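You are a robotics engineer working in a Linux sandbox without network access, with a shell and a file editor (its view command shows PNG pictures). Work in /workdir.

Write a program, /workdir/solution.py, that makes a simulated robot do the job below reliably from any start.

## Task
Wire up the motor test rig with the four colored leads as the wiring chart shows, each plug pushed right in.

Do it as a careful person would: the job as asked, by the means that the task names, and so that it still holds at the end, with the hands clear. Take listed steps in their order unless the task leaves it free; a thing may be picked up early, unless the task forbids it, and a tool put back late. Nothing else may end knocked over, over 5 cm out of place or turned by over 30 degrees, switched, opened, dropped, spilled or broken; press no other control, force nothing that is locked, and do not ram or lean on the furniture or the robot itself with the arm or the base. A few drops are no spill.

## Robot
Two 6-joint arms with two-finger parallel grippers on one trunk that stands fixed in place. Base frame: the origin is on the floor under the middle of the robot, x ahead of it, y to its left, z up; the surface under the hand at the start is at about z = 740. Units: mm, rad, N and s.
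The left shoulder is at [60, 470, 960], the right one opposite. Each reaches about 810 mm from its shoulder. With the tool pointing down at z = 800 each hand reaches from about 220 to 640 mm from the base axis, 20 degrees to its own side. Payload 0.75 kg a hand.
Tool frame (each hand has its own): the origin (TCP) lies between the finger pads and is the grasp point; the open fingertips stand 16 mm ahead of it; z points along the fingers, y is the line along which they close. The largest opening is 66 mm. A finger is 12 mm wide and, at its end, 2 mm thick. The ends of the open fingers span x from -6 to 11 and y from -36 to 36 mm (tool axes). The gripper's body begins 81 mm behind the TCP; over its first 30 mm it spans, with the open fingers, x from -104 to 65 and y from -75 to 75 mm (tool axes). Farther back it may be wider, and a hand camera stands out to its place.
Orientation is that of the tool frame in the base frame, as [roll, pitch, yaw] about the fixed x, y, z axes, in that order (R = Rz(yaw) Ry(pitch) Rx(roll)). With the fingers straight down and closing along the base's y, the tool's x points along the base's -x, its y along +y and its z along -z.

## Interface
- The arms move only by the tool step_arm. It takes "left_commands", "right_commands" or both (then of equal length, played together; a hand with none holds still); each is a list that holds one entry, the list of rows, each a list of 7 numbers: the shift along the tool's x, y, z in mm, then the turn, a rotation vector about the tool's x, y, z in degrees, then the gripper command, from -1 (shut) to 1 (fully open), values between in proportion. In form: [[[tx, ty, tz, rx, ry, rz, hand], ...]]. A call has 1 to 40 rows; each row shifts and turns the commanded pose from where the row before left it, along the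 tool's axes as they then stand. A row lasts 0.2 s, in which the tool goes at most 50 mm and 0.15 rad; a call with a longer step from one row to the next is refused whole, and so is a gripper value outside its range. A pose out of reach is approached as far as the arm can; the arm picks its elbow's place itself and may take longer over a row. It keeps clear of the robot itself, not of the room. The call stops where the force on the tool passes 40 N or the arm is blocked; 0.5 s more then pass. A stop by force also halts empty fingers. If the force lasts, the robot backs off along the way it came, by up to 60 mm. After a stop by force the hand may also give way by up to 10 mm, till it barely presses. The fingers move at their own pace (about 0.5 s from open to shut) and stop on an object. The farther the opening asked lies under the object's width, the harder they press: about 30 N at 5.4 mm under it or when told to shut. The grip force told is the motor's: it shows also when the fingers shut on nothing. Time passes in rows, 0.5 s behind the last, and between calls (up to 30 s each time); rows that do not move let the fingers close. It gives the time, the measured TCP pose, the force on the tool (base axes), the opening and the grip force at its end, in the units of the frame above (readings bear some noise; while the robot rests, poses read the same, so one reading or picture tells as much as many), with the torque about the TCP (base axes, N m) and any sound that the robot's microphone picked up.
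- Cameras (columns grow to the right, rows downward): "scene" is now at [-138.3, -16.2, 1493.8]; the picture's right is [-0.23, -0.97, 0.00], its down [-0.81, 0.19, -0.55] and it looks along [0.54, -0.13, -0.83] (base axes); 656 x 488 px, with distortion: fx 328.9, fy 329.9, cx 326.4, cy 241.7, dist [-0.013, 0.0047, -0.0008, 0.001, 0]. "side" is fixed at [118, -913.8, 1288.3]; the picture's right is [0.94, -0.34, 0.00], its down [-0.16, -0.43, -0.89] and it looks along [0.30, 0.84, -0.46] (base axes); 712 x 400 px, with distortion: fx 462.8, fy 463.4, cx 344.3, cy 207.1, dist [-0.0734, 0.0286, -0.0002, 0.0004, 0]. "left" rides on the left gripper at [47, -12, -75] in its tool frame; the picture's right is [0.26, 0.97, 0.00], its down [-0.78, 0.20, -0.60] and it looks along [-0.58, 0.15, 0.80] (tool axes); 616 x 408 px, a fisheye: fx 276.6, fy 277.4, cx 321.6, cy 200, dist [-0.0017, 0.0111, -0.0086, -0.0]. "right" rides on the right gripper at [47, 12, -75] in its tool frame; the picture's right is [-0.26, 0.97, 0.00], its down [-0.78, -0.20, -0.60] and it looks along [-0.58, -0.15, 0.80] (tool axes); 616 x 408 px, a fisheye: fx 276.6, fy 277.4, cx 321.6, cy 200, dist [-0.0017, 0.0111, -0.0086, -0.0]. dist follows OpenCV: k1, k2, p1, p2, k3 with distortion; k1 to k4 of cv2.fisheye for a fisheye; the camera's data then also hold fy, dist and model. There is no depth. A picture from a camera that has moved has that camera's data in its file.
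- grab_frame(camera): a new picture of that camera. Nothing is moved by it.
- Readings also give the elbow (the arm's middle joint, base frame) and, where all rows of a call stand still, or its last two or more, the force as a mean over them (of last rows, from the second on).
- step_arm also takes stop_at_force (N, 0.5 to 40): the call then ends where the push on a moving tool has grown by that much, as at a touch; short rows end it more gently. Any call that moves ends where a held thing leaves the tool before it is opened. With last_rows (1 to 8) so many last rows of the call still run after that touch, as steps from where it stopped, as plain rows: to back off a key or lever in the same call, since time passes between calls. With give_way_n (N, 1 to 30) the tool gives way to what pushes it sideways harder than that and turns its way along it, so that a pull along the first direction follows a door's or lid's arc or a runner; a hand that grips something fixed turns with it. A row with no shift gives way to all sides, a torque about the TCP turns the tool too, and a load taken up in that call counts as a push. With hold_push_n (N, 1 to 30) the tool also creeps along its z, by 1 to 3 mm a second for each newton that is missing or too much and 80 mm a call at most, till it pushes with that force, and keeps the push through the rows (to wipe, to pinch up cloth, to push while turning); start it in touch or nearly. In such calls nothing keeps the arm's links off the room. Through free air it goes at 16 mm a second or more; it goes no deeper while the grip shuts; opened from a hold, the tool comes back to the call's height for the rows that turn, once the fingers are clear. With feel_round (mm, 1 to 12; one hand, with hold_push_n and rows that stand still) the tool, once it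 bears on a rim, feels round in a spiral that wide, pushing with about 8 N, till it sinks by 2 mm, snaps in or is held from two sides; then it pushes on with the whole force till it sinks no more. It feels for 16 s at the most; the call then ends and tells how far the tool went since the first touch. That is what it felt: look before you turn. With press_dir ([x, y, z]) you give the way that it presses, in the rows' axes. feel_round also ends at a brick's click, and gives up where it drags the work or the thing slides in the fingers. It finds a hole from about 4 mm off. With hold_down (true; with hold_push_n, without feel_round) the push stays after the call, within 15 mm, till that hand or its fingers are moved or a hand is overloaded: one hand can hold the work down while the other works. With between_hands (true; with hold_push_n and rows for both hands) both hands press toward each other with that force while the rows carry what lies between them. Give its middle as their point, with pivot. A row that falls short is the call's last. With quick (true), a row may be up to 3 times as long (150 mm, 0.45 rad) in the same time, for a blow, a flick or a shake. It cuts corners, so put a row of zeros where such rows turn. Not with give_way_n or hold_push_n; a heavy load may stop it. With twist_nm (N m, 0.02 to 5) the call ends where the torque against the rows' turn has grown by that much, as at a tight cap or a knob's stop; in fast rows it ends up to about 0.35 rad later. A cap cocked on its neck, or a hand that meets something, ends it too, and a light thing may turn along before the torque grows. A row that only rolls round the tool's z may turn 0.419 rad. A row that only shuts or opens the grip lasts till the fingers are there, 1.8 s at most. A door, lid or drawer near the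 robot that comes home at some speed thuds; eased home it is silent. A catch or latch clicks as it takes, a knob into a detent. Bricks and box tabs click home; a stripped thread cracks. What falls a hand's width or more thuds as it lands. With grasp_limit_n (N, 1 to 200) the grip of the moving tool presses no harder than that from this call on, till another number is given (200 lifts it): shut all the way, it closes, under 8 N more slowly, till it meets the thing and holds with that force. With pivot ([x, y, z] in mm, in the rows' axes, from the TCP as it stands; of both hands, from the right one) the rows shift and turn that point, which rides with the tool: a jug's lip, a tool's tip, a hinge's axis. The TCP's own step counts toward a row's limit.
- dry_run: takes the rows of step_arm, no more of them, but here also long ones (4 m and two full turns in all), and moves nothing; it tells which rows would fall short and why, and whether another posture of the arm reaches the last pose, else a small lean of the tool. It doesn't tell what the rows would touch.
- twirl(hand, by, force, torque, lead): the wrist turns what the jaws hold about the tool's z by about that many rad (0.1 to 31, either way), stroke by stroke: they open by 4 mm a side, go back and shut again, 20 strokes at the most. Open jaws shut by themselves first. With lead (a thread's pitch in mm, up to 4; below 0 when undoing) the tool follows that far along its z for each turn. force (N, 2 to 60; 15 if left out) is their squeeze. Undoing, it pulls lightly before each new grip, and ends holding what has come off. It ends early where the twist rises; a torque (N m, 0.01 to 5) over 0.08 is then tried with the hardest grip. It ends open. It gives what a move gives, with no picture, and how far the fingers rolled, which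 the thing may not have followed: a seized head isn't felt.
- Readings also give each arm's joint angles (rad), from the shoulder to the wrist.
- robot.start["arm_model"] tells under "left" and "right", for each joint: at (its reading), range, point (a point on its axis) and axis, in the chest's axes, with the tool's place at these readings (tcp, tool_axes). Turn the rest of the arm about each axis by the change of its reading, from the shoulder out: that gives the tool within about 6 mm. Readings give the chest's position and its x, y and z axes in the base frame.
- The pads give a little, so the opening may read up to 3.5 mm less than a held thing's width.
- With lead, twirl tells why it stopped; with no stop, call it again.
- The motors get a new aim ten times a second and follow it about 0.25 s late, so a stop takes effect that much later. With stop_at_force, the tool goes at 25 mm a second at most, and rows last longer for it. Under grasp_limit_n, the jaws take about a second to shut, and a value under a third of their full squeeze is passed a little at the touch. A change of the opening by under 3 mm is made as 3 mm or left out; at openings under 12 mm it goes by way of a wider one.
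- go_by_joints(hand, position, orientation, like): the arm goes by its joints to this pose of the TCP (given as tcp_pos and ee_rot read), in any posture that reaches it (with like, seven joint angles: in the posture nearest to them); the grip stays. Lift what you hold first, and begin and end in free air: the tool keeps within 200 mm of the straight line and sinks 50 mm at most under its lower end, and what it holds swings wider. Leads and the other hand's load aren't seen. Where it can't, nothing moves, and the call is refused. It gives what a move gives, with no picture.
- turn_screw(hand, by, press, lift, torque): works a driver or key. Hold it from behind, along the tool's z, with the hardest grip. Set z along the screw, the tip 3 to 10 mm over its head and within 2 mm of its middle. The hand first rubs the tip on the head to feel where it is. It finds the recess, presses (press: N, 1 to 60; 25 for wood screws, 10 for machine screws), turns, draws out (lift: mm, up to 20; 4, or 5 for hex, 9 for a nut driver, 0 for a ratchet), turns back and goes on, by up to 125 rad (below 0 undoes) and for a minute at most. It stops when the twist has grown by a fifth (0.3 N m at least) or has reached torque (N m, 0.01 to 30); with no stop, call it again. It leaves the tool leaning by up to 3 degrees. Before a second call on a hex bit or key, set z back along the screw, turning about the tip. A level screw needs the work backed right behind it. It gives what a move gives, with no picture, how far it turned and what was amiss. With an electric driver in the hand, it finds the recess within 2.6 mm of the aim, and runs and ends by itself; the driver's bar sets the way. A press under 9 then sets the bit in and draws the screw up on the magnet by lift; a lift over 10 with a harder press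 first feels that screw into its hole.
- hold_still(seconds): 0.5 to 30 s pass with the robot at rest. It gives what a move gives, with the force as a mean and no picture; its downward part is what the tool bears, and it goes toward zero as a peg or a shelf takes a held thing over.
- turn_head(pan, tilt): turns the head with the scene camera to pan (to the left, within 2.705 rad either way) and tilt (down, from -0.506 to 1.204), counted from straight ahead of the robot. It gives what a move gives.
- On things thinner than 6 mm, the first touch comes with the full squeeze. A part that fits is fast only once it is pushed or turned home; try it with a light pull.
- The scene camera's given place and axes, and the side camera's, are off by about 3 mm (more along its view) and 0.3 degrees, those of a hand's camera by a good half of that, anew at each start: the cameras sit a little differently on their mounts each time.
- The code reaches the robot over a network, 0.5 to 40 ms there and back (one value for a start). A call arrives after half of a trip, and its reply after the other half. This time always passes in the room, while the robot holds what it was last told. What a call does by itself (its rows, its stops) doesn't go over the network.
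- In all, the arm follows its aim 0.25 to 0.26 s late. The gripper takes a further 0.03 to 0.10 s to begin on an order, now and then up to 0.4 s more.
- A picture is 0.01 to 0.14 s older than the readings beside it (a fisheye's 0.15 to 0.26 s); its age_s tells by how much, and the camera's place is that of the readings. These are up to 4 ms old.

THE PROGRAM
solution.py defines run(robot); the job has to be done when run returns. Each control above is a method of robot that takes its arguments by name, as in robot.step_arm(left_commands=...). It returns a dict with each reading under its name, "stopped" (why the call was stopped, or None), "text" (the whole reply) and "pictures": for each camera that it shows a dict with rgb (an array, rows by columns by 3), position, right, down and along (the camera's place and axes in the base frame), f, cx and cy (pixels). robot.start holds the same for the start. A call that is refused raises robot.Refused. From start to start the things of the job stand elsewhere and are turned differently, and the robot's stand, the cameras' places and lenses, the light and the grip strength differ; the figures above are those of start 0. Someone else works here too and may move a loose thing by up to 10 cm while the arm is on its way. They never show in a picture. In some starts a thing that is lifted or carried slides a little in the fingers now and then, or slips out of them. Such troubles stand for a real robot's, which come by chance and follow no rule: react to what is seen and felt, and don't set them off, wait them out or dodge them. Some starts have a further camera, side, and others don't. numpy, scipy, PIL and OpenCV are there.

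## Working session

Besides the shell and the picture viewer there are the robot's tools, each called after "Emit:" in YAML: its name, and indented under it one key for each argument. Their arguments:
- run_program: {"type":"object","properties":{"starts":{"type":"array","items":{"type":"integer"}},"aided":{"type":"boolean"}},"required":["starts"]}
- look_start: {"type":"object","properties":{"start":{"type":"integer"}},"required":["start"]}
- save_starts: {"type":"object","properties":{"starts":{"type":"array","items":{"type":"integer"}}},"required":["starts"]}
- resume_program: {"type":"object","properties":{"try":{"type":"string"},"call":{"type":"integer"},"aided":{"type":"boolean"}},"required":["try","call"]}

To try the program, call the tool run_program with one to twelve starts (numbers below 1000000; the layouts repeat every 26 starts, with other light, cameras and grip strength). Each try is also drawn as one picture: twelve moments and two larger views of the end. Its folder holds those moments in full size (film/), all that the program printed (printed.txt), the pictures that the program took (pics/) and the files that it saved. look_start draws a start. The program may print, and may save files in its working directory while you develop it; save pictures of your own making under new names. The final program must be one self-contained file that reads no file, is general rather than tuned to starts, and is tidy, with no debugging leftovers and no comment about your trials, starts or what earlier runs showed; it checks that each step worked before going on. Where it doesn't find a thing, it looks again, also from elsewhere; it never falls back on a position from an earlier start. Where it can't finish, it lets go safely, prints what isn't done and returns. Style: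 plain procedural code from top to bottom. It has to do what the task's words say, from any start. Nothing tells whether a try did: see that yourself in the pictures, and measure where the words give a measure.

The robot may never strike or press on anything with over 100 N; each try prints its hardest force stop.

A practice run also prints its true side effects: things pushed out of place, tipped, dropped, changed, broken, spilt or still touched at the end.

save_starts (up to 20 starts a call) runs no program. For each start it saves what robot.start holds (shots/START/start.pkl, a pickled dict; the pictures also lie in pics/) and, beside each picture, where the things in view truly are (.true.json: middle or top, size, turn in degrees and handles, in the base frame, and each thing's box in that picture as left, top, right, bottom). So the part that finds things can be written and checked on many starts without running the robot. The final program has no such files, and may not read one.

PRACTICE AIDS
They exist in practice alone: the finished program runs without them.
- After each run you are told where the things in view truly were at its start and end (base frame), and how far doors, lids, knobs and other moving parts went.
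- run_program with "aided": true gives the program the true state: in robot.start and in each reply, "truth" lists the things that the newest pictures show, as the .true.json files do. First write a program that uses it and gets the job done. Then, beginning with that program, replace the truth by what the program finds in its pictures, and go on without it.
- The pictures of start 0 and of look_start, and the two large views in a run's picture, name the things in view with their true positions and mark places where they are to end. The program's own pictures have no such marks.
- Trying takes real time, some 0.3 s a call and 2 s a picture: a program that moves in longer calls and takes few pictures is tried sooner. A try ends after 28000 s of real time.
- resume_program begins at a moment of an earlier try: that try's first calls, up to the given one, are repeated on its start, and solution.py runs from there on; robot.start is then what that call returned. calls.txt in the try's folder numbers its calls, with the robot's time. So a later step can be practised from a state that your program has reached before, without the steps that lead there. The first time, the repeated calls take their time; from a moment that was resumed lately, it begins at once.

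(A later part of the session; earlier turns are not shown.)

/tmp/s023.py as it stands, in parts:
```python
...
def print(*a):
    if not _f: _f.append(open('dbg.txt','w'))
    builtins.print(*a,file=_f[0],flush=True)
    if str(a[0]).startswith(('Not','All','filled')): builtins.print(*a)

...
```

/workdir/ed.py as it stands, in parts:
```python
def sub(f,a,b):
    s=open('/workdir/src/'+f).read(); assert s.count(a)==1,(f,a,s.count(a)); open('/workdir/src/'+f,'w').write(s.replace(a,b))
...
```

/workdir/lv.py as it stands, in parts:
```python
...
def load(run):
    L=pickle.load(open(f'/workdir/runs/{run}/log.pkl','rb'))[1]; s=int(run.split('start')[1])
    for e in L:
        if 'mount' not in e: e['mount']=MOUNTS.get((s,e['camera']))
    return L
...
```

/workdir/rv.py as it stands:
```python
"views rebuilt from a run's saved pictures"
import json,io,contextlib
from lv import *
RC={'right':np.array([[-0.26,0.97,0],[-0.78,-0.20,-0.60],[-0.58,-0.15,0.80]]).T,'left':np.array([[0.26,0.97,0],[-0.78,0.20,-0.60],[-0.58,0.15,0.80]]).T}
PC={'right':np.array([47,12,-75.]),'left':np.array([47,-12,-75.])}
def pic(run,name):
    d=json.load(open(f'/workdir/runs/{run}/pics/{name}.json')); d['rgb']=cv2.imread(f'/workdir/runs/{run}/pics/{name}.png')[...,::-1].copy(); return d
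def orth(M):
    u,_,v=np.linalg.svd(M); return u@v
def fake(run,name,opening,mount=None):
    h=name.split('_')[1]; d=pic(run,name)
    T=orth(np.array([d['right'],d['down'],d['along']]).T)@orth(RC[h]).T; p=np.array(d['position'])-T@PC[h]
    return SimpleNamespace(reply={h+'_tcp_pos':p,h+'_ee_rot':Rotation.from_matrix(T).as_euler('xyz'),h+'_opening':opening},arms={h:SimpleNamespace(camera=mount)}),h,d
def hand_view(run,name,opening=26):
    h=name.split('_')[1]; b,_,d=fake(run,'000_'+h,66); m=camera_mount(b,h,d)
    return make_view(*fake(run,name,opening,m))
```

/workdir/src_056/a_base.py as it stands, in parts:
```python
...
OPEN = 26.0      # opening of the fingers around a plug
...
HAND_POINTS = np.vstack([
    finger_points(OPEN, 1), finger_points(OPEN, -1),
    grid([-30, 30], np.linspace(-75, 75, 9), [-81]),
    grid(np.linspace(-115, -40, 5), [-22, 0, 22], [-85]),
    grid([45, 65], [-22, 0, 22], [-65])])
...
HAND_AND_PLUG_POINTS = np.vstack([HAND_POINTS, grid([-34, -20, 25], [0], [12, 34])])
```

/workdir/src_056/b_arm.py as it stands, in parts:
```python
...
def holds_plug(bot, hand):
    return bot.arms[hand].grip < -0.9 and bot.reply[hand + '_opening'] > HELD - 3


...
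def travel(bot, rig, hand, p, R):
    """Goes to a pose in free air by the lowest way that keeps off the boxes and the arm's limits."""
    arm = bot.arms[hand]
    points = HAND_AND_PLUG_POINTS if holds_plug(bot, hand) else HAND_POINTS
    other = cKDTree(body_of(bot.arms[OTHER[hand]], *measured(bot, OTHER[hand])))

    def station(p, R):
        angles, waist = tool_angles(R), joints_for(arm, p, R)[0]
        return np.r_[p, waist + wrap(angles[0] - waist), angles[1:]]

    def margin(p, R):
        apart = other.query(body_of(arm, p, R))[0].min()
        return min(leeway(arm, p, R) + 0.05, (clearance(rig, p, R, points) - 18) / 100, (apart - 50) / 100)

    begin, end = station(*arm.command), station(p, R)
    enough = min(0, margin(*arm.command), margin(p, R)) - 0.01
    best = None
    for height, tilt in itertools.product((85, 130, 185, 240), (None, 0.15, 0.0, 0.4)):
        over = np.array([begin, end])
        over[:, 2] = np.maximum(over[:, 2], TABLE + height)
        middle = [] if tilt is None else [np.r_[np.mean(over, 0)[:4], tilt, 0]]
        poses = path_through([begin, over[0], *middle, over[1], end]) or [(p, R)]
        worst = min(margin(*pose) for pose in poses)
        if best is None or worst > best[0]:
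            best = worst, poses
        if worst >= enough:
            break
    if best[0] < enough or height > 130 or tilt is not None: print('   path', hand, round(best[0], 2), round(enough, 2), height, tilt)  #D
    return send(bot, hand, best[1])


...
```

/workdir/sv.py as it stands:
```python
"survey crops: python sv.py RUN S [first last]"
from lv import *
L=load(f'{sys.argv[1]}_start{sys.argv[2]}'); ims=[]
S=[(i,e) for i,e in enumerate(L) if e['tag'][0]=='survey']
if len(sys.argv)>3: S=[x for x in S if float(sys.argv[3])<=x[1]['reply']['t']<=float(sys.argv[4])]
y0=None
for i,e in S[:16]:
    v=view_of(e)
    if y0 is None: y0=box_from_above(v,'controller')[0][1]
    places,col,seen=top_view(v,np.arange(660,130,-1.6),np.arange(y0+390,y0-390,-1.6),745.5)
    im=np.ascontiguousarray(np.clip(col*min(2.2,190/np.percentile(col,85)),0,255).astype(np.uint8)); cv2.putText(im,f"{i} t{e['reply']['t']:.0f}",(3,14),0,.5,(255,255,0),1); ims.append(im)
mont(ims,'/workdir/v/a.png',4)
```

View /workdir/v/a.png

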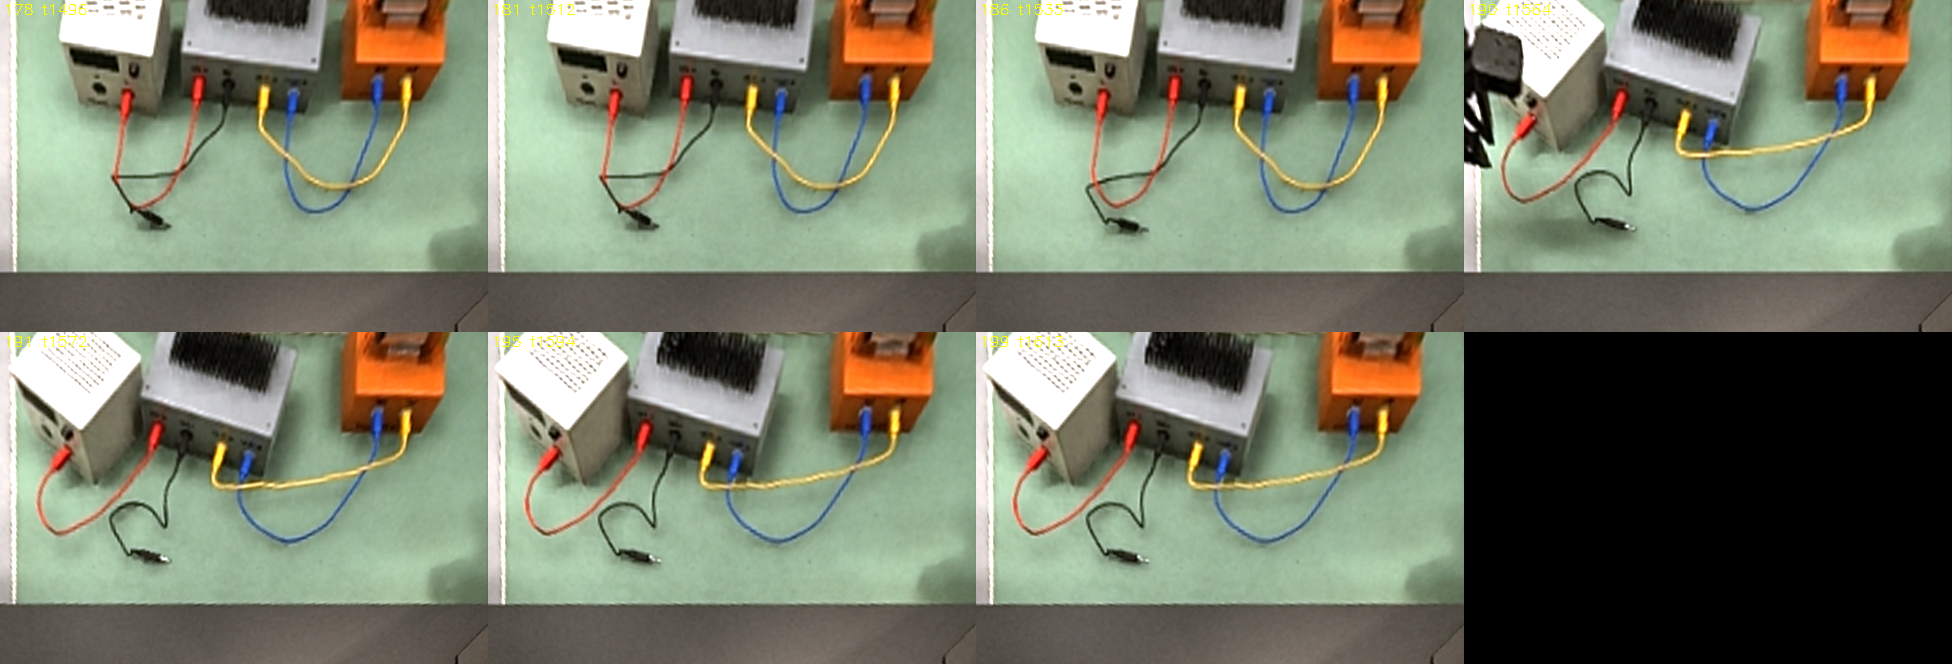

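```bash
cd /workdir && cat lv.py | head -60; python lv.py 056_start313 187,188,189,190; ls runs/056_start313/film runs/056_start313/pics | head -40
```

```text
"log viewer: python lv.py RUN idx,idx.. [zoom]  (re-runs the vision of each logged look and draws it)"
import sys,glob,builtins
exec(''.join(open('/workdir/src/'+f).read() for f in('a_base.py','b_arm.py','c_see.py','d_job.py')))
from mont import mont
MOUNTS=pickle.load(open('/workdir/mounts.pkl','rb'))
def load(run):
    L=pickle.load(open(f'/workdir/runs/{run}/log.pkl','rb'))[1]; s=int(run.split('start')[1])
    for e in L:
        if 'mount' not in e: e['mount']=MOUNTS.get((s,e['camera']))
    return L
def view_of(e): return make_view(SimpleNamespace(reply=e['reply'],arms={e['camera']:SimpleNamespace(camera=e['mount'])}),e['camera'],e['picture'])
def redo(e):
    v=view_of(e); t=e['tag']; o=None
    if t[0] in('hover','near'): o=plug_on_table(v,t[1],t[2],50 if t[0]=='hover' else 20)
    if t[0]=='held': o=plug_in_hand(v,t[1],t[2])
    if t[0]=='box': o=box_from_hand(v,t[1][0],*t[2],[])
    if t[0] in('socket','home'): h=plug_in_hand(v,t[1],t[5]); tcp,T=v['tool']; o=h,socket_from_hand(v,t[2],t[3],t[4],(tcp+T@h[0][0],T@h[0][1]),t[6] if len(t)>6 else 6)
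    if t[0]=='again': o=socket_from_hand(v,t[2],t[3],t[4],t[5],8)
    if t[0]=='check':
        p,Q,s=box_from_hand(v,t[2][0],*t[3],[t[2]]); o=gap_at_socket(v,t[1],p+Q@socket_offset(t[2]),Q)
    return v,o
def draw(v,k,crop=None,dots=True):
    g=min(2.2,190/np.percentile(v['image'],85)); im=cv2.resize(np.clip(v['image']*g,0,255).astype(np.uint8),None,fx=k,fy=k,interpolation=cv2.INTER_CUBIC)
    if dots:
      for c in cv2.findContours((v['clear']>.5).astype(np.uint8),cv2.RETR_LIST,cv2.CHAIN_APPROX_SIMPLE)[0]: cv2.polylines(im,[((c+.5)*k).astype(np.int32)],True,(0,200,255),1)
      for d in v.get('dbg',[]):
        for u,w,r in zip(d['u'],d['w0'],d['r']): cv2.circle(im,(int(round((u[0]+.5)*k-.5)),int(round((u[1]+.5)*k-.5))),1 if k>=2 else 0,(0,255,0) if w>.3 and abs(r)<1 else (255,0,255),-1)
    if crop: im=im[int(crop[1]*k):int(crop[3]*k),int(crop[0]*k):int(crop[2]*k)]
    return np.ascontiguousarray(im)
if __name__=='__main__':
    L=load(sys.argv[1])
    if len(sys.argv)==2: print(' '.join(f"{i}:{e['tag'][0]}" for i,e in enumerate(L))); sys.exit()
    mode=sys.argv[3] if len(sys.argv)>3 else 'f'; ims=[]
    for i in eval('list(np.r_['+sys.argv[2]+'])'):
        e=L[i]; v,o=redo(e); x=305 if e['camera']=='left' else 325
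        if mode[0]=='f': im=draw(v,1,None,mode[-1]!='n')
        elif mode[0]=='s': im=draw(v,2,(130,190,530,400),mode[-1]!='n')
        elif mode[0]=='m': im=draw(v,2,(200,20,440,260),mode[-1]!='n')
        else: im=draw(v,3,(x-50,70,x+50,240),mode[-1]!='n')
        sh=' %.2f %.2f'%(o[0][1],o[1][2]) if e['tag'][0] in('socket','home') else ' %.2f'%o[-1] if e['tag'][0] in('held','box','check') else ''
        cv2.putText(im,f"{i} {e['tag'][0]}"+sh,(3,14),0,.5,(255,255,0),1); ims.append(im)
    mont(ims,'/workdir/v/a.png',min(len(ims),dict(f=3,m=4,z=6,s=2)[mode[0]]))
runs/056_start313/film:
00_0s.png
01_87s.png
02_253s.png
03_497s.png
04_689s.png
05_877s.png
06_1179s.png
07_1304s.png
08_1428s.png
09_1564s.png
10_1791s.png
11_2049s.png

runs/056_start313/pics:
000_left.json
000_left.png
000_right.json
000_right.png
000_scene.json
000_scene.png
000_side.json
000_side.png
006_scene.json
006_scene.png
010_right.json
010_right.png
013_right.json
013_right.png
017_right.json
017_right.png
047_scene.json
047_scene.png
051_left.json
051_left.png
055_left.json
055_left.png
059_left.json
059_left.png
078_left.json
```

```bash
cd /workdir && cat src/a_base.py; grep -n -A28 "^def cables_in_the_way" src/c_see.py; grep -n -A22 "^def caught_cables" src/c_see.py
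```

```text
"""Wires up the motor test rig as its wiring chart shows.

The head camera reads the chart and finds the three boxes and the loose plugs. Each plug is
taken by the hand that reaches it, or laid down for the other hand, aimed at its socket with
the hand's camera and pushed straight in till it snaps. Units: mm, rad and N.
"""
import functools
import itertools
from collections import Counter
from types import SimpleNamespace
import pickle  #D

import cv2
import numpy as np
from scipy.ndimage import gaussian_filter1d
from scipy.optimize import linear_sum_assignment
from scipy.sparse.csgraph import dijkstra
from scipy.spatial import cKDTree
from scipy.spatial.transform import Rotation
np.set_printoptions(precision=1, suppress=True, linewidth=200)  #D
LOG, TAG, NUDGES = [], [None], []  #D

TABLE = 740.0
UP = np.array([0, 0, 1.0])
HANDS = {'left': 1, 'right': -1}
OTHER = {'left': 'right', 'right': 'left'}

MAT = np.array([0.85, 1, 0.84])   # the mat's red, green and blue in white light
# Weights of red, green and blue under which a thing is brighter than what surrounds it.
BRIGHT = np.array([0.3, 0.5, 0.2])
PALE = np.array([0, 0.5, 0.5])
TINT = {'red': np.array([0.7, -0.7, 0]), 'blue': np.array([-0.6, 0, 0.6]),
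        'yellow': np.array([0.6, 0, -0.6]), 'black': -BRIGHT}
# By what shares a thin cable changes the mat's red, green and blue.
SHADE = {'red': np.array([0.05, -0.32, -0.34]), 'blue': np.array([-0.43, -0.34, -0.09]),
         'yellow': np.array([0.24, 0.04, -0.18]), 'black': np.array([-0.45, -0.42, -0.45])}
# What shares of the paper's red, green and blue the chart's wires take, and where they stand in their row.
INK = {'red': (0.39, 0.73, 0.77), 'blue': (0.7, 0.65, 0.47), 'yellow': (0.18, 0.29, 0.58), 'black': (0.8, 0.8, 0.84)}
TERMINALS = np.array([0, 0.093, 0.337, 0.433, 0.555, 0.652, 0.905, 1])

# A box's frame lies at the foot of the middle of its face: x into the box, y left, z up.
# The sockets are listed from left to right, as on the chart: y, radius and tint of the disc.
BOXES = {
    'supply': dict(half=65, foot=-0.5, top=108.8, height=112,
                   sockets={'-': (22, 9.9, -BRIGHT), '+': (-22, 9.45, TINT['red'])}),
    'controller': dict(half=100, foot=1.0, top=82.2, height=98,
                       sockets={'IN+': (72, 9.45, TINT['red']), 'IN-': (28, 9.9, -BRIGHT),
                                'OUT A': (-28, 9.3, BRIGHT), 'OUT B': (-72, 9.3, BRIGHT)}),
    'motor': dict(half=65, foot=2.6, top=70.6, height=132,
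                  sockets={'M1': (22, 9.4, PALE), 'M2': (-22, 9.4, PALE)}),
}
BOX_DEPTH = 130
SOCKET_HEIGHT = 40.0
SOCKETS = [(box, label) for box in BOXES for label in BOXES[box]['sockets']]

# A plug's frame lies in the middle of its square body, with x along the pin.
PLUG_HALF = 5.5
PLUG_FRONT = 15.0
PIN = 18.0
PIN_TIP = np.array([33.3, 0, -1.1])   # where the tip is in a held plug as the hand's camera measures it
LEAD = 305.0     # from plug to plug
SLACK = 280.0    # from the table under a plug that is in to the other plug
SURE = 0.8       # the score from which a shape in the overview is taken to be a plug
# Guesses for a loose plug: the roll and pitch that its cable gives it, and how far ahead of its spot it lies.
GUESSES = ((0, 0, 0), (0, 0, -7), (0, 0, 7), (0, 0, 14), (0.55, 0.05, 0), (-0.55, 0.05, 0),
           (0, 0.3, 0), (0.55, 0.3, 0), (-0.55, 0.3, 0))
# Shapes seen from above, as pairs of patches: a weight, the rear and front, the near and far side.
PLUG_SHAPE = ((1, -14, 14, -9, 5.5), (-0.5, -22, 20, 9, 13), (-0.4, 19, 30, -9, 6),
              (0.3, -36, -17, -9, 2.5), (-0.2, -40, -22, 5, 9))
CABLE_SHAPE = ((1, -13, 13, -9, 2), (-1, -16, 16, 5, 10))

# The edges of a finger that its hand's camera sees, from the pad: two ends and the outward direction.
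FINGER_EDGES = np.array([[(9.55, 4.15, 11.6), (14.55, 14.85, -13.1), (1, 1, 0)],
                         [(6.7, 0, 16.1), (0.3, -0.1, 15.95), (0, -1, 0)],
                         [(-2.9, 0.45, 10.4), (-14.45, 3.65, -21.4), (0, -1, 0)]])

JOINT_STIFFNESS = np.array([148, 230, 350, 65, 200, 10.0])   # N m per rad
# By how much each joint's command leads it once it moves backward or forward, with the arm drawn in.
JOINT_LEAD = np.array([[-3, 7.5, -6.5, -2, -5, -2], [3, 18.5, 6.5, 2, 1, 2]]) * 1e-3
LEAD_SPREAD = np.array([1.5, 7, 3, 2, 2, 2]) * 1e-3
TRUNK = (170, 875)   # how far forward and up the robot's own body reaches
HEEL = np.array([9, 0, 16.0])   # the edge of the fingertips that is lowest when they tilt forward
OPEN = 26.0      # opening of the fingers around a plug
HELD = 10.0      # opening read with a plug between the fingers
HOVER = 115.0    # distance from which a plug is first looked at
OVER_SOCKET = np.array([-50, 0, 125.0])   # place of the hand from which it sees a box's face


# ---------------------------------------------------------------- geometry

def rot(vector):
    return Rotation.from_rotvec(vector).as_matrix()


def rot_y(angle):
    c, s = np.cos(angle), np.sin(angle)
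    return np.array([[c, 0, s], [0, 1, 0], [-s, 0, c]])


def rot_z(angle):
    c, s = np.cos(angle), np.sin(angle)
    return np.array([[c, -s, 0], [s, c, 0], [0, 0, 1]])


def rotvec(R):
    return Rotation.from_matrix(R).as_rotvec()


def heading_of(R):
    return np.arctan2(R[1, 0], R[0, 0])


def wrap(angle):
    return (angle + np.pi) % (2 * np.pi) - np.pi


def unit(v):
    return v / (np.linalg.norm(v, axis=-1, keepdims=True) + 1e-9)


def ramp(value, low, high):
    return np.clip((value - low) / (high - low), 0, 1)


def grid(xs, ys, zs):
    return np.array(list(itertools.product(xs, ys, zs)), float)


def tool_axes(heading, tilt, roll=0.0):
    """Fingers down, then tilted forward, rolled about the forward line and turned to heading."""
    c, s = np.cos(roll), np.sin(roll)
    return rot_z(heading) @ np.array([[1, 0, 0], [0, c, -s], [0, s, c]]) @ rot_y(np.pi - tilt)


def tool_angles(R):
    heading, roll, pitch = Rotation.from_matrix(R @ rot_y(np.pi)).as_euler('ZXY')
    return np.array([heading, -pitch, roll])


def socket_offset(socket):
    return np.array([0, BOXES[socket[0]]['sockets'][socket[1]][0], SOCKET_HEIGHT])


def socket_pose(rig, socket):
    p, R = rig.boxes[socket[0]]
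    return p + R @ socket_offset(socket), R


def free_sockets(rig, colour):
    return [socket for socket in rig.wiring[colour] if socket not in rig.filled]


def blocks_of(rig):
    """The boxes, the supply's knob and the plugs that are in: a box's name and two corners in its frame."""
    blocks = [(name, (0, -b['half'], 0), (BOX_DEPTH, b['half'], b['height'])) for name, b in BOXES.items()]
    blocks.append(('supply', (-12, -52, 80), (0, -28, 104)))
    return blocks + [(s[0], socket_offset(s) - (45, 6, 6), socket_offset(s) + (0, 6, 6)) for s in rig.filled]


def finger_points(opening, side):
    """Points on the outline of one finger, in the tool's frame."""
    points = []
    for up in np.linspace(0, 96, 9):
        wide = min(5 + 0.38 * up, 27)
        inner, outer = opening / 2 + 0.11 * up, opening / 2 + min(2 + 0.5 * up, 30)
        points += [grid([2.5 - wide, 2.5, 2.5 + wide], [side * inner], [17 - up]),
                   grid([2.5 - 0.7 * wide, 2.5, 2.5 + 0.7 * wide], [side * outer], [17 - up])]
    return np.vstack(points)


HAND_POINTS = np.vstack([
    finger_points(OPEN, 1), finger_points(OPEN, -1),
    grid([-30, 30], np.linspace(-75, 75, 9), [-81]),
    grid(np.linspace(-115, -40, 5), [-22, 0, 22], [-85]),
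    grid([45, 65], [-22, 0, 22], [-65])])
WRIST_POINTS = np.vstack([
    grid([-30, 30], np.linspace(-75, 75, 7), [-110]),
    grid(np.linspace(-115, -40, 4), [-22, 22], [-140]),
    grid([-30, 30], [-30, 30], [-140, -170, -200, -230])])
HAND_CORNERS = np.vstack([grid([-30, 30], [-75, 75], [-85]), grid([65], [-22, 22], [-85])])
HAND_AND_PLUG_POINTS = np.vstack([HAND_POINTS, grid([-34, -20, 25], [0], [12, 34])])

400:def cables_in_the_way(looks, colours, move):
401-    """How much cable of each colour two views of a move's target show where the fingers will close."""
402-    tilt = -move.tilt if move.backward else move.tilt
403-    along, aside, height = grid(range(-16, 5), np.arange(-16, 16, 0.5), range(-2, 40, 3)).T
404-    space = np.stack([along * (1 + height / 60) - np.tan(tilt) * height, aside, height], 1)
405-    cables = dict.fromkeys(colours, True)
406-    # By the second view, a finger may have pushed a high cable aside.
407-    for (view, plug), play in zip(looks, (1, 13)):
408-        R = rot_z(plug.heading)
409-        maps = colour_maps(view['image'], cv2.erode(view['clear'], np.ones((7, 7))) > 0, 0.5)
410-        maps['black'] *= view['image'].max(-1) < 0.23 * np.median(view['image'][..., 1][maps['mat'] > 0])
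411-        hide_plug(view, plug.p, R, 1.2)
412-        hide(view, plug.p + grid((-34, -15), (-5.5, 5.5), (-5.5, 5.5)) @ R.T)
413-        pixels = project(view, plug.p + space @ R.T)
414-        for colour in colours:
415-            cable = (maps[colour] * view['clear'] > 0.8).astype(np.uint8)
416-            cable = cv2.morphologyEx(cable, cv2.MORPH_OPEN, np.ones((4, 4)))
417-            low, high = (sample(cv2.dilate(cable, np.ones((1, width))), pixels.reshape(-1, 14, 2)).ravel()
418-                         for width in (1, play))
419-            cables[colour] &= np.where(height > 20, high, low) > 0
420-    return {colour: len(np.unique(pixels[cable] // 3, axis=0)) for colour, cable in cables.items()}
421-
422-
423-def caught_cables(view, colours):
424-    """Those of the colours whose cable runs between the shut fingers, over the plug."""
425-    tcp, T = view['tool']
426-    maps = colour_maps(view['image'], np.ones_like(view['clear'], bool), 1.0)
427-    pixels = project(view, tcp + grid(range(3, 13), np.arange(-7, 7.1, 0.5), [3]) @ T.T)[None]
428-    view['caught'] = {c: round(float(sample(maps[c], pixels).mean()), 3) for c in colours}, pixels  #D
423:def caught_cables(view, colours):
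424-    """Those of the colours whose cable runs between the shut fingers, over the plug."""
425-    tcp, T = view['tool']
426-    maps = colour_maps(view['image'], np.ones_like(view['clear'], bool), 1.0)
427-    pixels = project(view, tcp + grid(range(3, 13), np.arange(-7, 7.1, 0.5), [3]) @ T.T)[None]
428-    view['caught'] = {c: round(float(sample(maps[c], pixels).mean()), 3) for c in colours}, pixels  #D
429-    return [colour for colour in colours if sample(maps[colour], pixels).mean() > 0.06]
430-
431-
432-def plug_in_hand(view, colour, held):
433-    """The held plug's pose in the tool's frame, and how well it is seen."""
434-    tcp, T = view['tool']
435-    last, found = tcp + T @ held[0], []
436-    for pitch in np.radians(range(-20, 13, 4)):
437-        R = T @ held[1] @ rot_y(pitch)
438-        outline = plug_outline((view['p'] - last) @ R, colour, held=True)
439-        shifts = grid(np.arange(-7, 7.1, 0.5), np.arange(-2, 2.1, 0.5), [0]) @ R.T
440-        score, p = best_shift(view, outline, last, R, shifts, 1.0, 2, masked=False)
441-        found.append((score - 0.1 * abs(pitch), p, R, outline))
442-    _, p, R, outline = max(found, key=lambda f: f[0])
443-    p, R, share = fit_outline(view, outline, lambda x: (p + R @ x[:3], R @ rot(x[3:])),
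444-                              [2, 2, 1, 0.02, 0.08, 0.015], [6, 4, 3, 2, 2], masked=False)
445-    return ((p - tcp) @ T, T.T @ R), share
```

View /workdir/v/a.png

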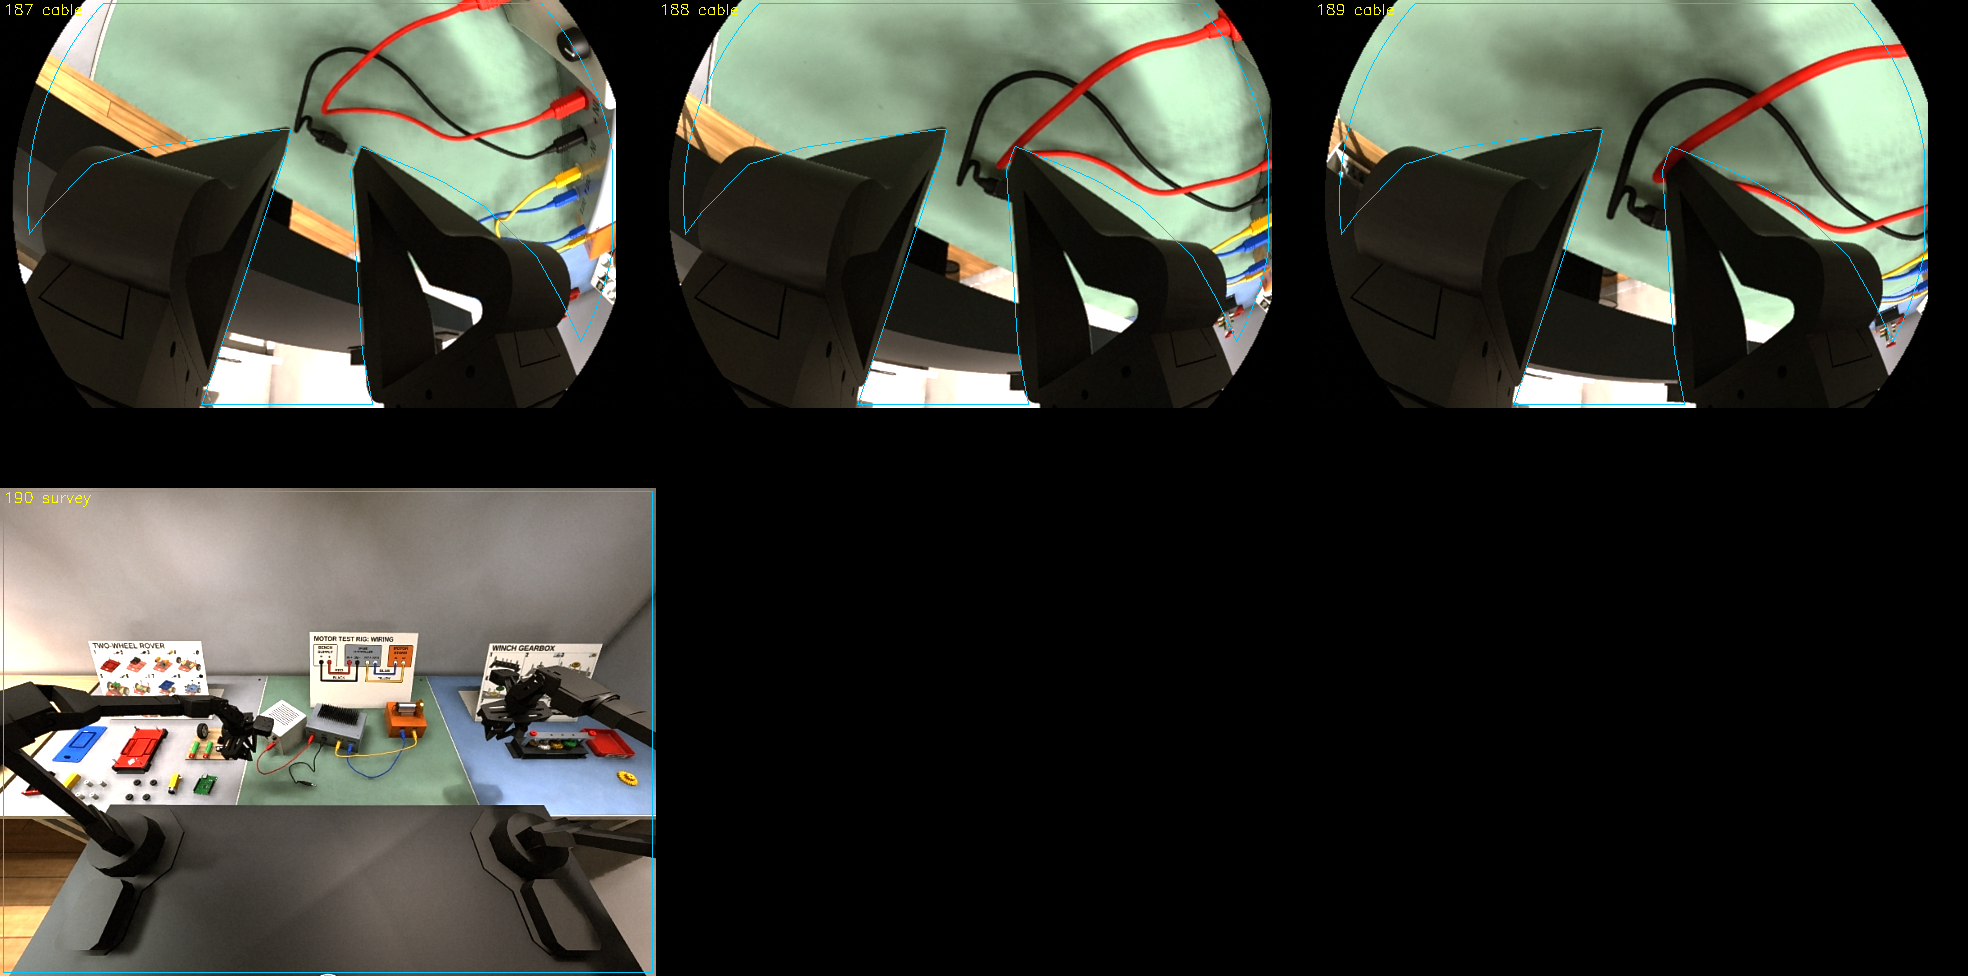

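View /workdir/runs/056_start313/film/09_1564s.png

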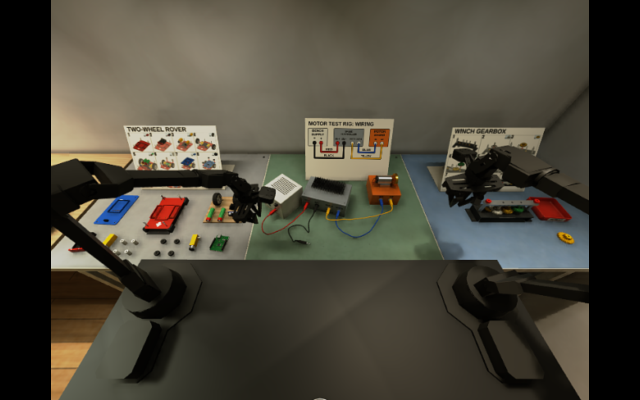

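```bash
cd /workdir && cat mkres.py; cat build.py; python - <<'E'
from ed import *
sub('b_arm.py','''    """Goes to a pose in free air by the lowest way that keeps off the boxes and the arm's limits."""
    arm = bot.arms[hand]
    points = HAND_AND_PLUG_POINTS if holds_plug(bot, hand) else HAND_POINTS
''','''    """Goes to a pose in free air by a way that keeps off the boxes and the arm's limits."""
    arm, laden = bot.arms[hand], holds_plug(bot, hand)
    points = HAND_AND_PLUG_POINTS if laden else HAND_POINTS
    # A lead is carried low; empty fingers first rise clear of the loops that they may stand in.
    heights = (85, 130, 185, 240) if laden else (150, 120, 185, 85, 240)
''')
sub('b_arm.py','itertools.product((85, 130, 185, 240), (None','itertools.product(heights, (None')
sub('b_arm.py',"or height > 130 or tilt","or height not in (heights[0], 130) or tilt")
E
git diff --stat 2>/dev/null; diff -r src src_056; grep -n "== \|RESULT\| ! " runs/056_start324/dbg.txt | sed -n 1,80p | cut -c1-200
```

```text
"python mkres.py RUN_startS 'filled labels' rounds -> exp/res.py"
from rv import *
run=sys.argv[1]; M={}
for h in HANDS:
    b,_,d=fake(run,'000_'+h,66); M[h]=[a.tolist() for a in camera_mount(b,h,d)]
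model=[l for l in open('exp/stuck.py') if l.startswith('MODEL=')][0]
open('exp/res.py','w').write(f'''
MOUNT={M}
{model}
def camera_mount(bot, hand, picture): return tuple(np.array(a) for a in MOUNT[hand])
_wire_up=wire_up
def wire_up(bot, rig):
    rig.wiring={{'red':[('supply','+'),('controller','IN+')],'black':[('supply','-'),('controller','IN-')],'yellow':[('controller','OUT A'),('motor','M2')],'blue':[('controller','OUT B'),('motor','M1')]}}
    rig.filled=[s for s in SOCKETS if s[1] in {sys.argv[2].split(',')}]
    {sys.argv[4] if len(sys.argv)>4 else ''}
    return _wire_up(bot, rig)
_survey=survey; ROUNDS=[0]
class Enough(Exception): pass
def survey(bot, rig):
    ROUNDS[0]+=1; view=_survey(bot, rig)
    if ROUNDS[0]>{sys.argv[3]}: raise Enough
    return view
_run0=run
def run(robot):
    robot.start.setdefault('arm_model',MODEL); robot.start['pictures']=dict(left=None,right=None)
    try: _run0(robot)
    except Enough: pass
''')
import sys,re
src=''.join(open('/workdir/src/'+f).read() for f in('a_base.py','b_arm.py','c_see.py','d_job.py'))
if len(sys.argv)>1 and sys.argv[1]=='final':
    src='\n'.join(l for l in src.split('\n') if not l.rstrip().endswith('#D'))
else:
    src=src.replace("import pickle  #D","import pickle, builtins\n_f=[]\ndef print(*a):\n    if not _f: _f.append(open('dbg.txt','w'))\n    builtins.print(*a,file=_f[0],flush=True)\n    if str(a[0]).startswith(('Not','All','The')): builtins.print(*a)")
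    if len(sys.argv)>1: src+='\n'+open(sys.argv[1]).read()
    src+='''
_run=run
def run(robot):
    try: _run(robot)
    finally: pickle.dump((robot.start['arm_model'], LOG), open('log.pkl', 'wb')); pickle.dump(NUDGES, open('nudges.pkl', 'wb'))
'''
open('/workdir/solution.py','w').write(src)
diff -r src/b_arm.py src_056/b_arm.py
196,200c196,198
<     """Goes to a pose in free air by a way that keeps off the boxes and the arm's limits."""
<     arm, laden = bot.arms[hand], holds_plug(bot, hand)
<     points = HAND_AND_PLUG_POINTS if laden else HAND_POINTS
<     # A lead is carried low; empty fingers first rise clear of the loops that they may stand in.
<     heights = (85, 130, 185, 240) if laden else (150, 120, 185, 85, 240)
---
>     """Goes to a pose in free air by the lowest way that keeps off the boxes and the arm's limits."""
>     arm = bot.arms[hand]
>     points = HAND_AND_PLUG_POINTS if holds_plug(bot, hand) else HAND_POINTS
214c212
<     for height, tilt in itertools.product(heights, (None, 0.15, 0.0, 0.4)):
---
>     for height, tilt in itertools.product((85, 130, 185, 240), (None, 0.15, 0.0, 0.4)):
224c222
<     if best[0] < enough or height not in (heights[0], 130) or tilt is not None: print('   path', hand, round(best[0], 2), round(enough, 2), height, tilt)  #D
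---
>     if best[0] < enough or height > 130 or tilt is not None: print('   path', hand, round(best[0], 2), round(enough, 2), height, tilt)  #D
7:== red 6 [(array([438.,  10.]), 10, 1.09), (array([438., -86.]), 0, 1.08)]
28:   ! left 87 ['heard: snap']
32:RESULT in +
33:== red 97 [(array([446., -94.]), -20, 1.06)]
39:RESULT not taken
40:== blue 114 [(array([ 432., -110.]), -40, 1.12), (array([ 386., -210.]), -40, 1.08)]
63:   ! right 199 ['heard: snap']
67:RESULT in M1
68:== blue 208 [(array([ 470., -116.]), -20, 1.01)]
74:RESULT not taken
75:== red 226 [(array([474., -96.]), 0, 0.98)]
81:RESULT not taken
82:== blue 243 [(array([ 470., -116.]), -20, 1.01)]
88:RESULT not taken
89:== red 258 [(array([474., -96.]), 0, 0.97)]
95:RESULT not taken
96:== blue 275 [(array([ 470., -116.]), -20, 1.01)]
103:RESULT tug True
104:== blue 313 [(array([ 432., -146.]), -20, 1.0)]
110:RESULT not taken
111:== red 328 [(array([ 436., -124.]), 10, 0.99)]
117:RESULT not taken
118:== blue 344 [(array([ 432., -146.]), -20, 1.0)]
124:RESULT not taken
125:== red 359 [(array([ 436., -124.]), 10, 0.99)]
131:RESULT not taken
132:== blue 376 [(array([ 432., -146.]), -20, 1.0)]
139:RESULT tug True
140:== blue 415 [(array([ 434., -310.]), 20, 0.62)]
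145:RESULT no approach
146:== blue 426 [(array([ 356., -164.]), -120, 0.56)]
156:   ! right 457 ['stopped in row 10 (right hand): the force on the tool passed its limit at 45 N (the readings are from after the stop); the commanded pose is now the measured one']
157:RESULT not in True
159:== red 476 [(array([460., -18.]), 120, 1.07)]
167:RESULT relay
168:   ! left 512 ['stopped in row 3 (left hand): the arm was blocked; the commanded pose is now the measured one']
169:== red 520 [(array([442., -10.]), 110, 1.07)]
177:RESULT relay
179:== red 573 [(array([388., 136.]), 100, 1.06)]
199:   ! left 665 ['heard: snap']
203:RESULT in IN+
204:== yellow 681 [(array([448., 164.]), -30, 1.09), (array([394.,  88.]), -30, 1.08)]
211:RESULT relay
213:== yellow 727 [(array([316., -68.]), -60, 1.11), (array([454., 162.]), 10, 1.08)]
234:   ! right 809 ['heard: snap']
238:RESULT in M2
239:== yellow 818 [(array([ 318., -170.]), 100, 1.1)]
259:   ! right 893 ['heard: snap']
263:RESULT in OUT A
264:== black 903 [(array([ 454., -396.]), 20, 1.22), (array([ 430., -310.]), 20, 1.21)]
271:RESULT relay
273:== black 950 [(array([ 396., -280.]), -80, 1.22), (array([304.,  76.]), 100, 1.22)]
293:   ! left 1024 ['heard: snap']
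297:RESULT in -
298:== black 1033 [(array([ 266., -104.]), -130, 1.06)]
305:RESULT relay
307:== black 1085 [(array([296.,  16.]), 130, 0.72)]
314:RESULT tug True
315:== black 1122 [(array([ 302., -124.]), -170, 1.18)]
334:   ! right 1199 ['heard: snap']
338:RESULT in IN-
339:== blue 1209 [(array([428., -74.]), 40, 1.1)]
346:RESULT tug True
347:== blue 1244 [(array([ 354., -174.]), 50, 1.12)]
368:   ! right 1331 ['heard: snap']
372:RESULT in OUT B
373:== final 1346
```

```bash
cd /workdir && python - <<'E' > /tmp/setup.txt
from lv import *
L=load('056_start313'); B=L[190]['tag'][1]
print("rig.boxes={k:(np.array(p),np.array(R)) for k,(p,R) in %r.items()}; bot.arms['left'].grip=OPEN/33-1"%{k:(p.tolist(),R.tolist()) for k,(p,R) in B.items()})
E
cat /tmp/setup.txt | cut -c1-300; python mkres.py 056_start313 '+,IN+,IN-,OUT A,OUT B,M1,M2' 0 "$(cat /tmp/setup.txt)" && python build.py exp/res.py; sed -n 146,168p runs/056_start324/dbg.txt | cut -c1-240; python sv.py 056 324 370 580
```

```text
rig.boxes={k:(np.array(p),np.array(R)) for k,(p,R) in {'supply': ([485.91210204680516, 122.01310673922512, 740.0], [[0.9856643744119815, 0.1687179332941139, 0.0], [-0.1687179332941139, 0.9856643744119815, 0.0], [0.0, 0.0, 1.0]]), 'controller': ([492.3391746095521, -80.56261196589944, 740.0], [[0.991
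mount left [ 46.  -11.2 -72.2] 0.77
mount right [ 50.   13.8 -79.4] 1.0
== blue 426 [(array([ 356., -164.]), -120, 0.56)]
 plan right [ 356.  -164.   745.5] -120 tilt 0.25 True ('controller', 'OUT B') (array([434. , -96. , 745.5]), -30) 8.1
   table blue ['[ 367.9 -148.9  741.9] 70 m2.35 s0.89 r0.0 p-0.00', '[ 368.5 -148.5  741.6] 69 m2.29 s0.96 r-0.6 p0.03', '[ 368.1 -148.6  741.3] 70 m2.25 s0.89 r0.0 p-0.00']
 plan right [ 367.9 -148.9  745.5] 70 tilt 0.35 False ('controller', 'OUT B') 0.15 4.2
   table blue ['[ 367.2 -150.5  742.2] 70 m2.73 s0.93 r0.0 p0.00', '[ 367.1 -150.6  742.4] 70 m2.63 s0.93 r0.0 p-0.00', '[ 367.2 -150.4  742.1] 70 m2.62 s0.91 r0.0 p0.00']
   table blue ['[ 366.1 -150.2  742.5] 70 m2.80 s0.87 r0.0 p-0.00', '[ 366.  -150.3  742.7] 70 m2.70 s0.87 r0.0 p-0.00', '[ 366.2 -150.   742.4] 70 m2.70 s0.87 r0.0 p-0.00']
   table blue ['[ 364.7 -151.4  743.9] 70 m2.77 s0.84 r0.0 p-0.00', '[ 364.7 -151.4  743.9] 70 m2.67 s0.84 r0.0 p-0.00', '[ 364.8 -151.3  743.9] 70 m2.65 s0.82 r0.0 p-0.00']
   in the way {'red': 43}
   down [0.8 0.6 0.1] -4.5 [-6.1 -6.1 13.8] 4.1
   grip 9.9 33.3 [0.8 0.3 0.1] [-2.2 -2.6  3.9]
   ! right 457 ['stopped in row 10 (right hand): the force on the tool passed its limit at 45 N (the readings are from after the stop); the commanded pose is now the measured one']
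RESULT not in True
   down [ 0.2  2.3 -0.8] -5.5 [-3.4 -2.8  6.8] 2.5
== red 476 [(array([460., -18.]), 120, 1.07)]
 plan left [460.  -18.  745.5] 120 tilt 0.4 True ('controller', 'IN+') (array([290. ,  72. , 745.5]), -90) 8.7
   table red ['[460.  -27.  752.5] 122 m2.78 s0.97 r0.6 p0.01', '[459.7 -26.5 753.5] 122 m2.72 s0.91 r-0.6 p-0.00', '[460.8 -27.9 752.4] 124 m2.59 s0.83 r0.6 p0.28']
   table red ['[459.9 -24.5 751.9] 122 m2.97 s0.96 r0.6 p0.01', '[458.8 -23.2 754. ] 121 m2.94 s0.93 r-0.6 p-0.02', '[460.9 -24.7 751.6] 120 m2.79 s0.64 r0.0 p-0.00']
   table red ['[460.6 -23.9 752.6] 122 m2.97 s0.93 r0.6 p-0.01', '[459.3 -22.3 754.8] 121 m2.94 s0.91 r-0.6 p-0.03', '[462.1 -24.6 751.4] 120 m2.80 s0.64 r0.0 p-0.00']
   down [-0.2 -1.7 -1.8] -4.5 [ 3.3 -3.9 11.1] 1.9
   grip 14.1 32.9 [-1.  -0.7 -0.5] [-4.1  4.7  1.6]
   square 0.33 9.9 [-7.9 -8.4  6.7] [-18.1   2.4  10.9]
RESULT relay
   ! left 512 ['stopped in row 3 (left hand): the arm was blocked; the commanded pose is now the measured one']
056_start311 black 421 not taken | right [430. -178. 745.5] -20 tilt 0.55 False |  p-0.00', '[421.5 -185.7 741.4] -20 m2.51 s0.75 r0.0 p0.24'] | in the way {'blue': 17, 'yello
056_start311 black 436 not taken | right [430. -178. 745.5] -20 tilt 0.55 False | p-0.00', '[419.5 -186. 738.8] -22 m2.49 s0.65 r-0.6 p-0.00'] | in the way {'blue': 35}
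056_start312 yellow 471 doubt M2 | right [410. -40. 745.5] -10 tilt 0.35 False | 0 p-0.00', '[406.8 -42.4 740.3] -8 m2.90 s0.91 r0.0 p-0.00'] | grip 9.9 
056_start313 black 497 not taken | right [306. -190. 745.5] -80 tilt 0.25 False | 0 p0.00', '[296.4 -189.5 745.6] -86 m2.56 s0.79 r0.0 p0.28'] | in the way {'blue': 51}
056_start313 black 512 not taken | right [306. -190. 745.5] -80 tilt 0.25 False |  p0.25', '[296.5 -192.6 745.5] -85 m2.50 s0.67 r-0.6 p0.04'] | in the way {'blue': 45}
056_start313 black 564 not in True | right [396. -114. 745.5] -40 tilt 0.45 False |  p-0.00', '[387.6 -120.8 744.3] -41 m2.60 s0.73 r0.0 p0.24'] | grip 9.9 
056_start313 inspect ('controller', not in False |  |  | 
056_start313 inspect ('controller', not in False |  |  | 
056_start313 black 1102 not taken | left [310. 26. 745.5] 60 tilt 0.35 False | 0.6 p0.31', '[298.5 10.8 751.2] 83 m2.28 s0.46 r0.0 p-0.00'] | in the way {'red': 6, 'black':
056_start313 black 1118 not in True | left [310. 24. 745.5] 60 tilt 0.35 False | -0.6 p0.28', '[302.4 16.9 751.5] 66 m2.07 s0.40 r0.6 p0.27'] | in the way {'red': 4, 'black': grip 9.9 
056_start313 black 1261 not taken | left [376. 148. 745.5] -170 tilt 0.25 False | table black [] | 
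056_start313 black 1282 not taken | left [376. 148. 745.5] -170 tilt 0.25 False | 0 p-0.00', '[374.9 154.8 746.2] 25 m0.65 s0.42 r0.0 p-0.00'] | in the way {'black': 16}
056_start313 black 1304 tug False | left [422. 164. 745.5] -20 tilt 0.25 False | '[419. 139. 745.5] -40 s0.94', '[396. 145. 745.5] 10 s0.39'] | grip 0.0 
056_start313 black 1331 tug False | left [444. 152. 745.5] -50 tilt 0.4 False | '[431. 114. 745.5] -0 s0.82', '[441. 133. 745.5] -50 s0.72'] | 
056_start313 black 1342 tug False | left [414. 106. 745.5] -140 tilt 0.55 True | 422. 110. 745.5] -150 s0.92', '[398. 91. 745.5] -130 s0.44'] | 
056_start313 black 1356 not in True | left [385.1 152.5 745.5] 20 tilt 0.45 False | table black ['[392. 148.7 752.6] 5 m2.18 s0.46 r0.6 p0.04'] | in the way {'red': 21} grip 9.9 
056_start313 black 1496 not taken | left [314. 66. 745.5] -110 tilt 0.45 False | 0.6 p0.02', '[296.7 63.5 738.] -85 m1.32 s0.42 r-0.6 p0.05'] | 
056_start313 black 1512 not taken | left [310.2 84.2 745.5] -141 tilt 0.45 False | .6 p0.08', '[277.9 70.7 744.3] -101 m1.68 s0.42 r0.0 p0.28'] | 
056_start313 black 1533 tug False | left [326. 116. 745.5] -150 tilt 0.25 False | 17. 117. 745.5] -150 s0.94', '[344. 121. 745.5] -190 s0.43'] | grip 0.3 
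056_start313 black 1572 tug False | left [348. 128. 745.5] -160 tilt 0.4 True | 45. 130. 745.5] -160 s0.94', '[318. 116. 745.5] -150 s0.53'] | 
056_start313 black 1594 tug False | left [338. 220. 745.5] -120 tilt 0.25 False | 28. 125. 745.5] -160 s0.90', '[362. 124. 745.5] -210 s0.37'] | 
056_start313 black 1613 not in True | left [298. 64. 745.5] -110 tilt 0.45 False | 6 p0.21', '[288.7 66.8 745.4] -105 m2.57 s0.51 r0.0 p-0.00'] | grip 9.9 
056_start315 red 99 doubt IN+ | left [436. 6. 745.5] -30 tilt 0.45 False | 0 p-0.01', '[426.2 -8.5 750.5] -28 m2.91 s0.85 r0.6 p-0.02'] | grip 10.0
056_start315 yellow 554 not taken | left [382. 186. 745.5] -30 tilt 0.25 False | 0 p-0.00', '[379.6 174.7 744.9] -34 m2.89 s0.85 r0.0 p0.00'] | in the way {'red': 28}
056_start316 yellow 368 not taken | right [362. 114. 745.5] 20 tilt 0.55 False | r0.0 p0.00', '[352. 114.3 747.8] 19 m3.07 s1.00 r0.0 p0.01'] | in the way {'red': 33}
056_start316 black 782 not in True | left [278. -46. 745.5] -120 tilt 0.62 False |  p-0.00', '[271.8 -45.7 742.3] -112 m2.44 s0.73 r0.0 p0.27'] | grip 9.9  strained
056_start317 black 406 not taken | right [336. -164. 745.5] 30 tilt 0.12 False | .6 p0.03', '[328.5 -165.6 750.3] 31 m2.49 s0.82 r0.0 p0.21'] | in the way {'blue': 53}
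056_start321 yellow 428 not taken | left [312. 220. 745.5] -20 tilt 0.12 False | .0 p0.22', '[314.5 219.4 746.5] -22 m2.93 s0.86 r0.0 p0.00'] | in the way {'red': 63}
056_start321 yellow 487 not taken | left [310. 218. 745.5] 50 tilt 0.25 False | 0.0 p-0.00', '[312.7 217.3 748.] 53 m3.00 s1.00 r0.0 p0.00'] | in the way {'red': 30}
056_start321 yellow 501 not taken | left [310. 218. 745.5] 50 tilt 0.25 False | 0 p-0.00', '[312.8 217.5 747.6] 53 m3.02 s0.98 r0.0 p-0.00'] | in the way {'red': 41}
056_start321 yellow 552 not taken | right [370. 6. 745.5] 10 tilt 0.45 False | 0.0 p-0.00', '[366.4 -0.8 753.9] 4 m2.86 s0.89 r-0.6 p0.00'] | in the way {'blue': 114}
056_start321 yellow 567 not taken | right [368. 6. 745.5] 10 tilt 0.45 False | r0.0 p0.00', '[366.5 -0.5 754.1] 4 m2.93 s0.95 r-0.6 p0.00'] | in the way {'blue': 90}
056_start321 yellow 890 not taken | right [364. 0. 745.5] -10 tilt 0.45 False | 0 p-0.00', '[365.5 -5.8 754.3] -19 m2.97 s0.95 r-0.6 p0.02'] | in the way {'blue': 120}
056_start321 yellow 905 not taken | right [364. 0. 745.5] -10 tilt 0.45 False | 0 p-0.00', '[365. -5.7 754.8] -18 m2.98 s0.96 r-0.6 p-0.00'] | in the way {'blue': 144}
056_start324 red 97 not taken | right [446. -94. 745.5] -20 tilt 0.25 False | 6 p0.01', '[444.8 -95.2 746.3] -21 m2.85 s0.76 r0.0 p-0.00'] | in the way {'blue': 158}
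056_start324 blue 208 not taken | right [470. -116. 745.5] -20 tilt 0.45 False | 6 p0.08', '[473.8 -121.8 738.6] -26 m2.71 s0.73 r0.0 p0.01'] | in the way {'red': 59}
056_start324 red 226 not taken | right [474. -96. 745.5] 0 tilt 0.45 False | .0 p-0.01', '[471.6 -97.1 745.2] 5 m2.49 s0.76 r-0.6 p0.01'] | in the way {'blue': 141}
056_start324 blue 243 not taken | right [470. -116. 745.5] -20 tilt 0.45 False |  p0.01', '[472.5 -121.2 741.6] -27 m2.65 s0.71 r-0.6 p0.07'] | in the way {'red': 62}
056_start324 red 258 not taken | right [474. -96. 745.5] 0 tilt 0.45 False | -0.6 p0.04', '[474.1 -96.8 745.7] 7 m2.43 s0.76 r0.0 p0.26'] | in the way {'blue': 165}
056_start324 blue 313 not taken | right [432. -146. 745.5] -20 tilt 0.45 False | p-0.01', '[438.2 -151.1 742.5] -22 m2.71 s0.79 r-0.6 p0.25'] | in the way {'red': 72}
056_start324 red 328 not taken | right [436. -124. 745.5] 10 tilt 0.45 False | 0 p-0.00', '[435.7 -125.7 746.5] 16 m2.48 s0.76 r0.0 p0.27'] | in the way {'blue': 139}
056_start324 blue 344 not taken | right [432. -146. 745.5] -20 tilt 0.45 False | 0 p0.01', '[431.3 -147.7 745.] -19 m2.77 s0.75 r0.0 p-0.00'] | in the way {'red': 75}
056_start324 red 359 not taken | right [436. -124. 745.5] 10 tilt 0.45 False | 0 p-0.00', '[438.2 -126. 742.7] 18 m2.60 s0.80 r-0.6 p0.04'] | in the way {'blue': 132}
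056_start324 blue 426 not in True | right [367.9 -148.9 745.5] 70 tilt 0.35 False |  p-0.00', '[364.8 -151.3 743.9] 70 m2.65 s0.82 r0.0 p-0.00'] | in the way {'red': 43} grip 9.9  ! right 457 ['stopped in row 1
```

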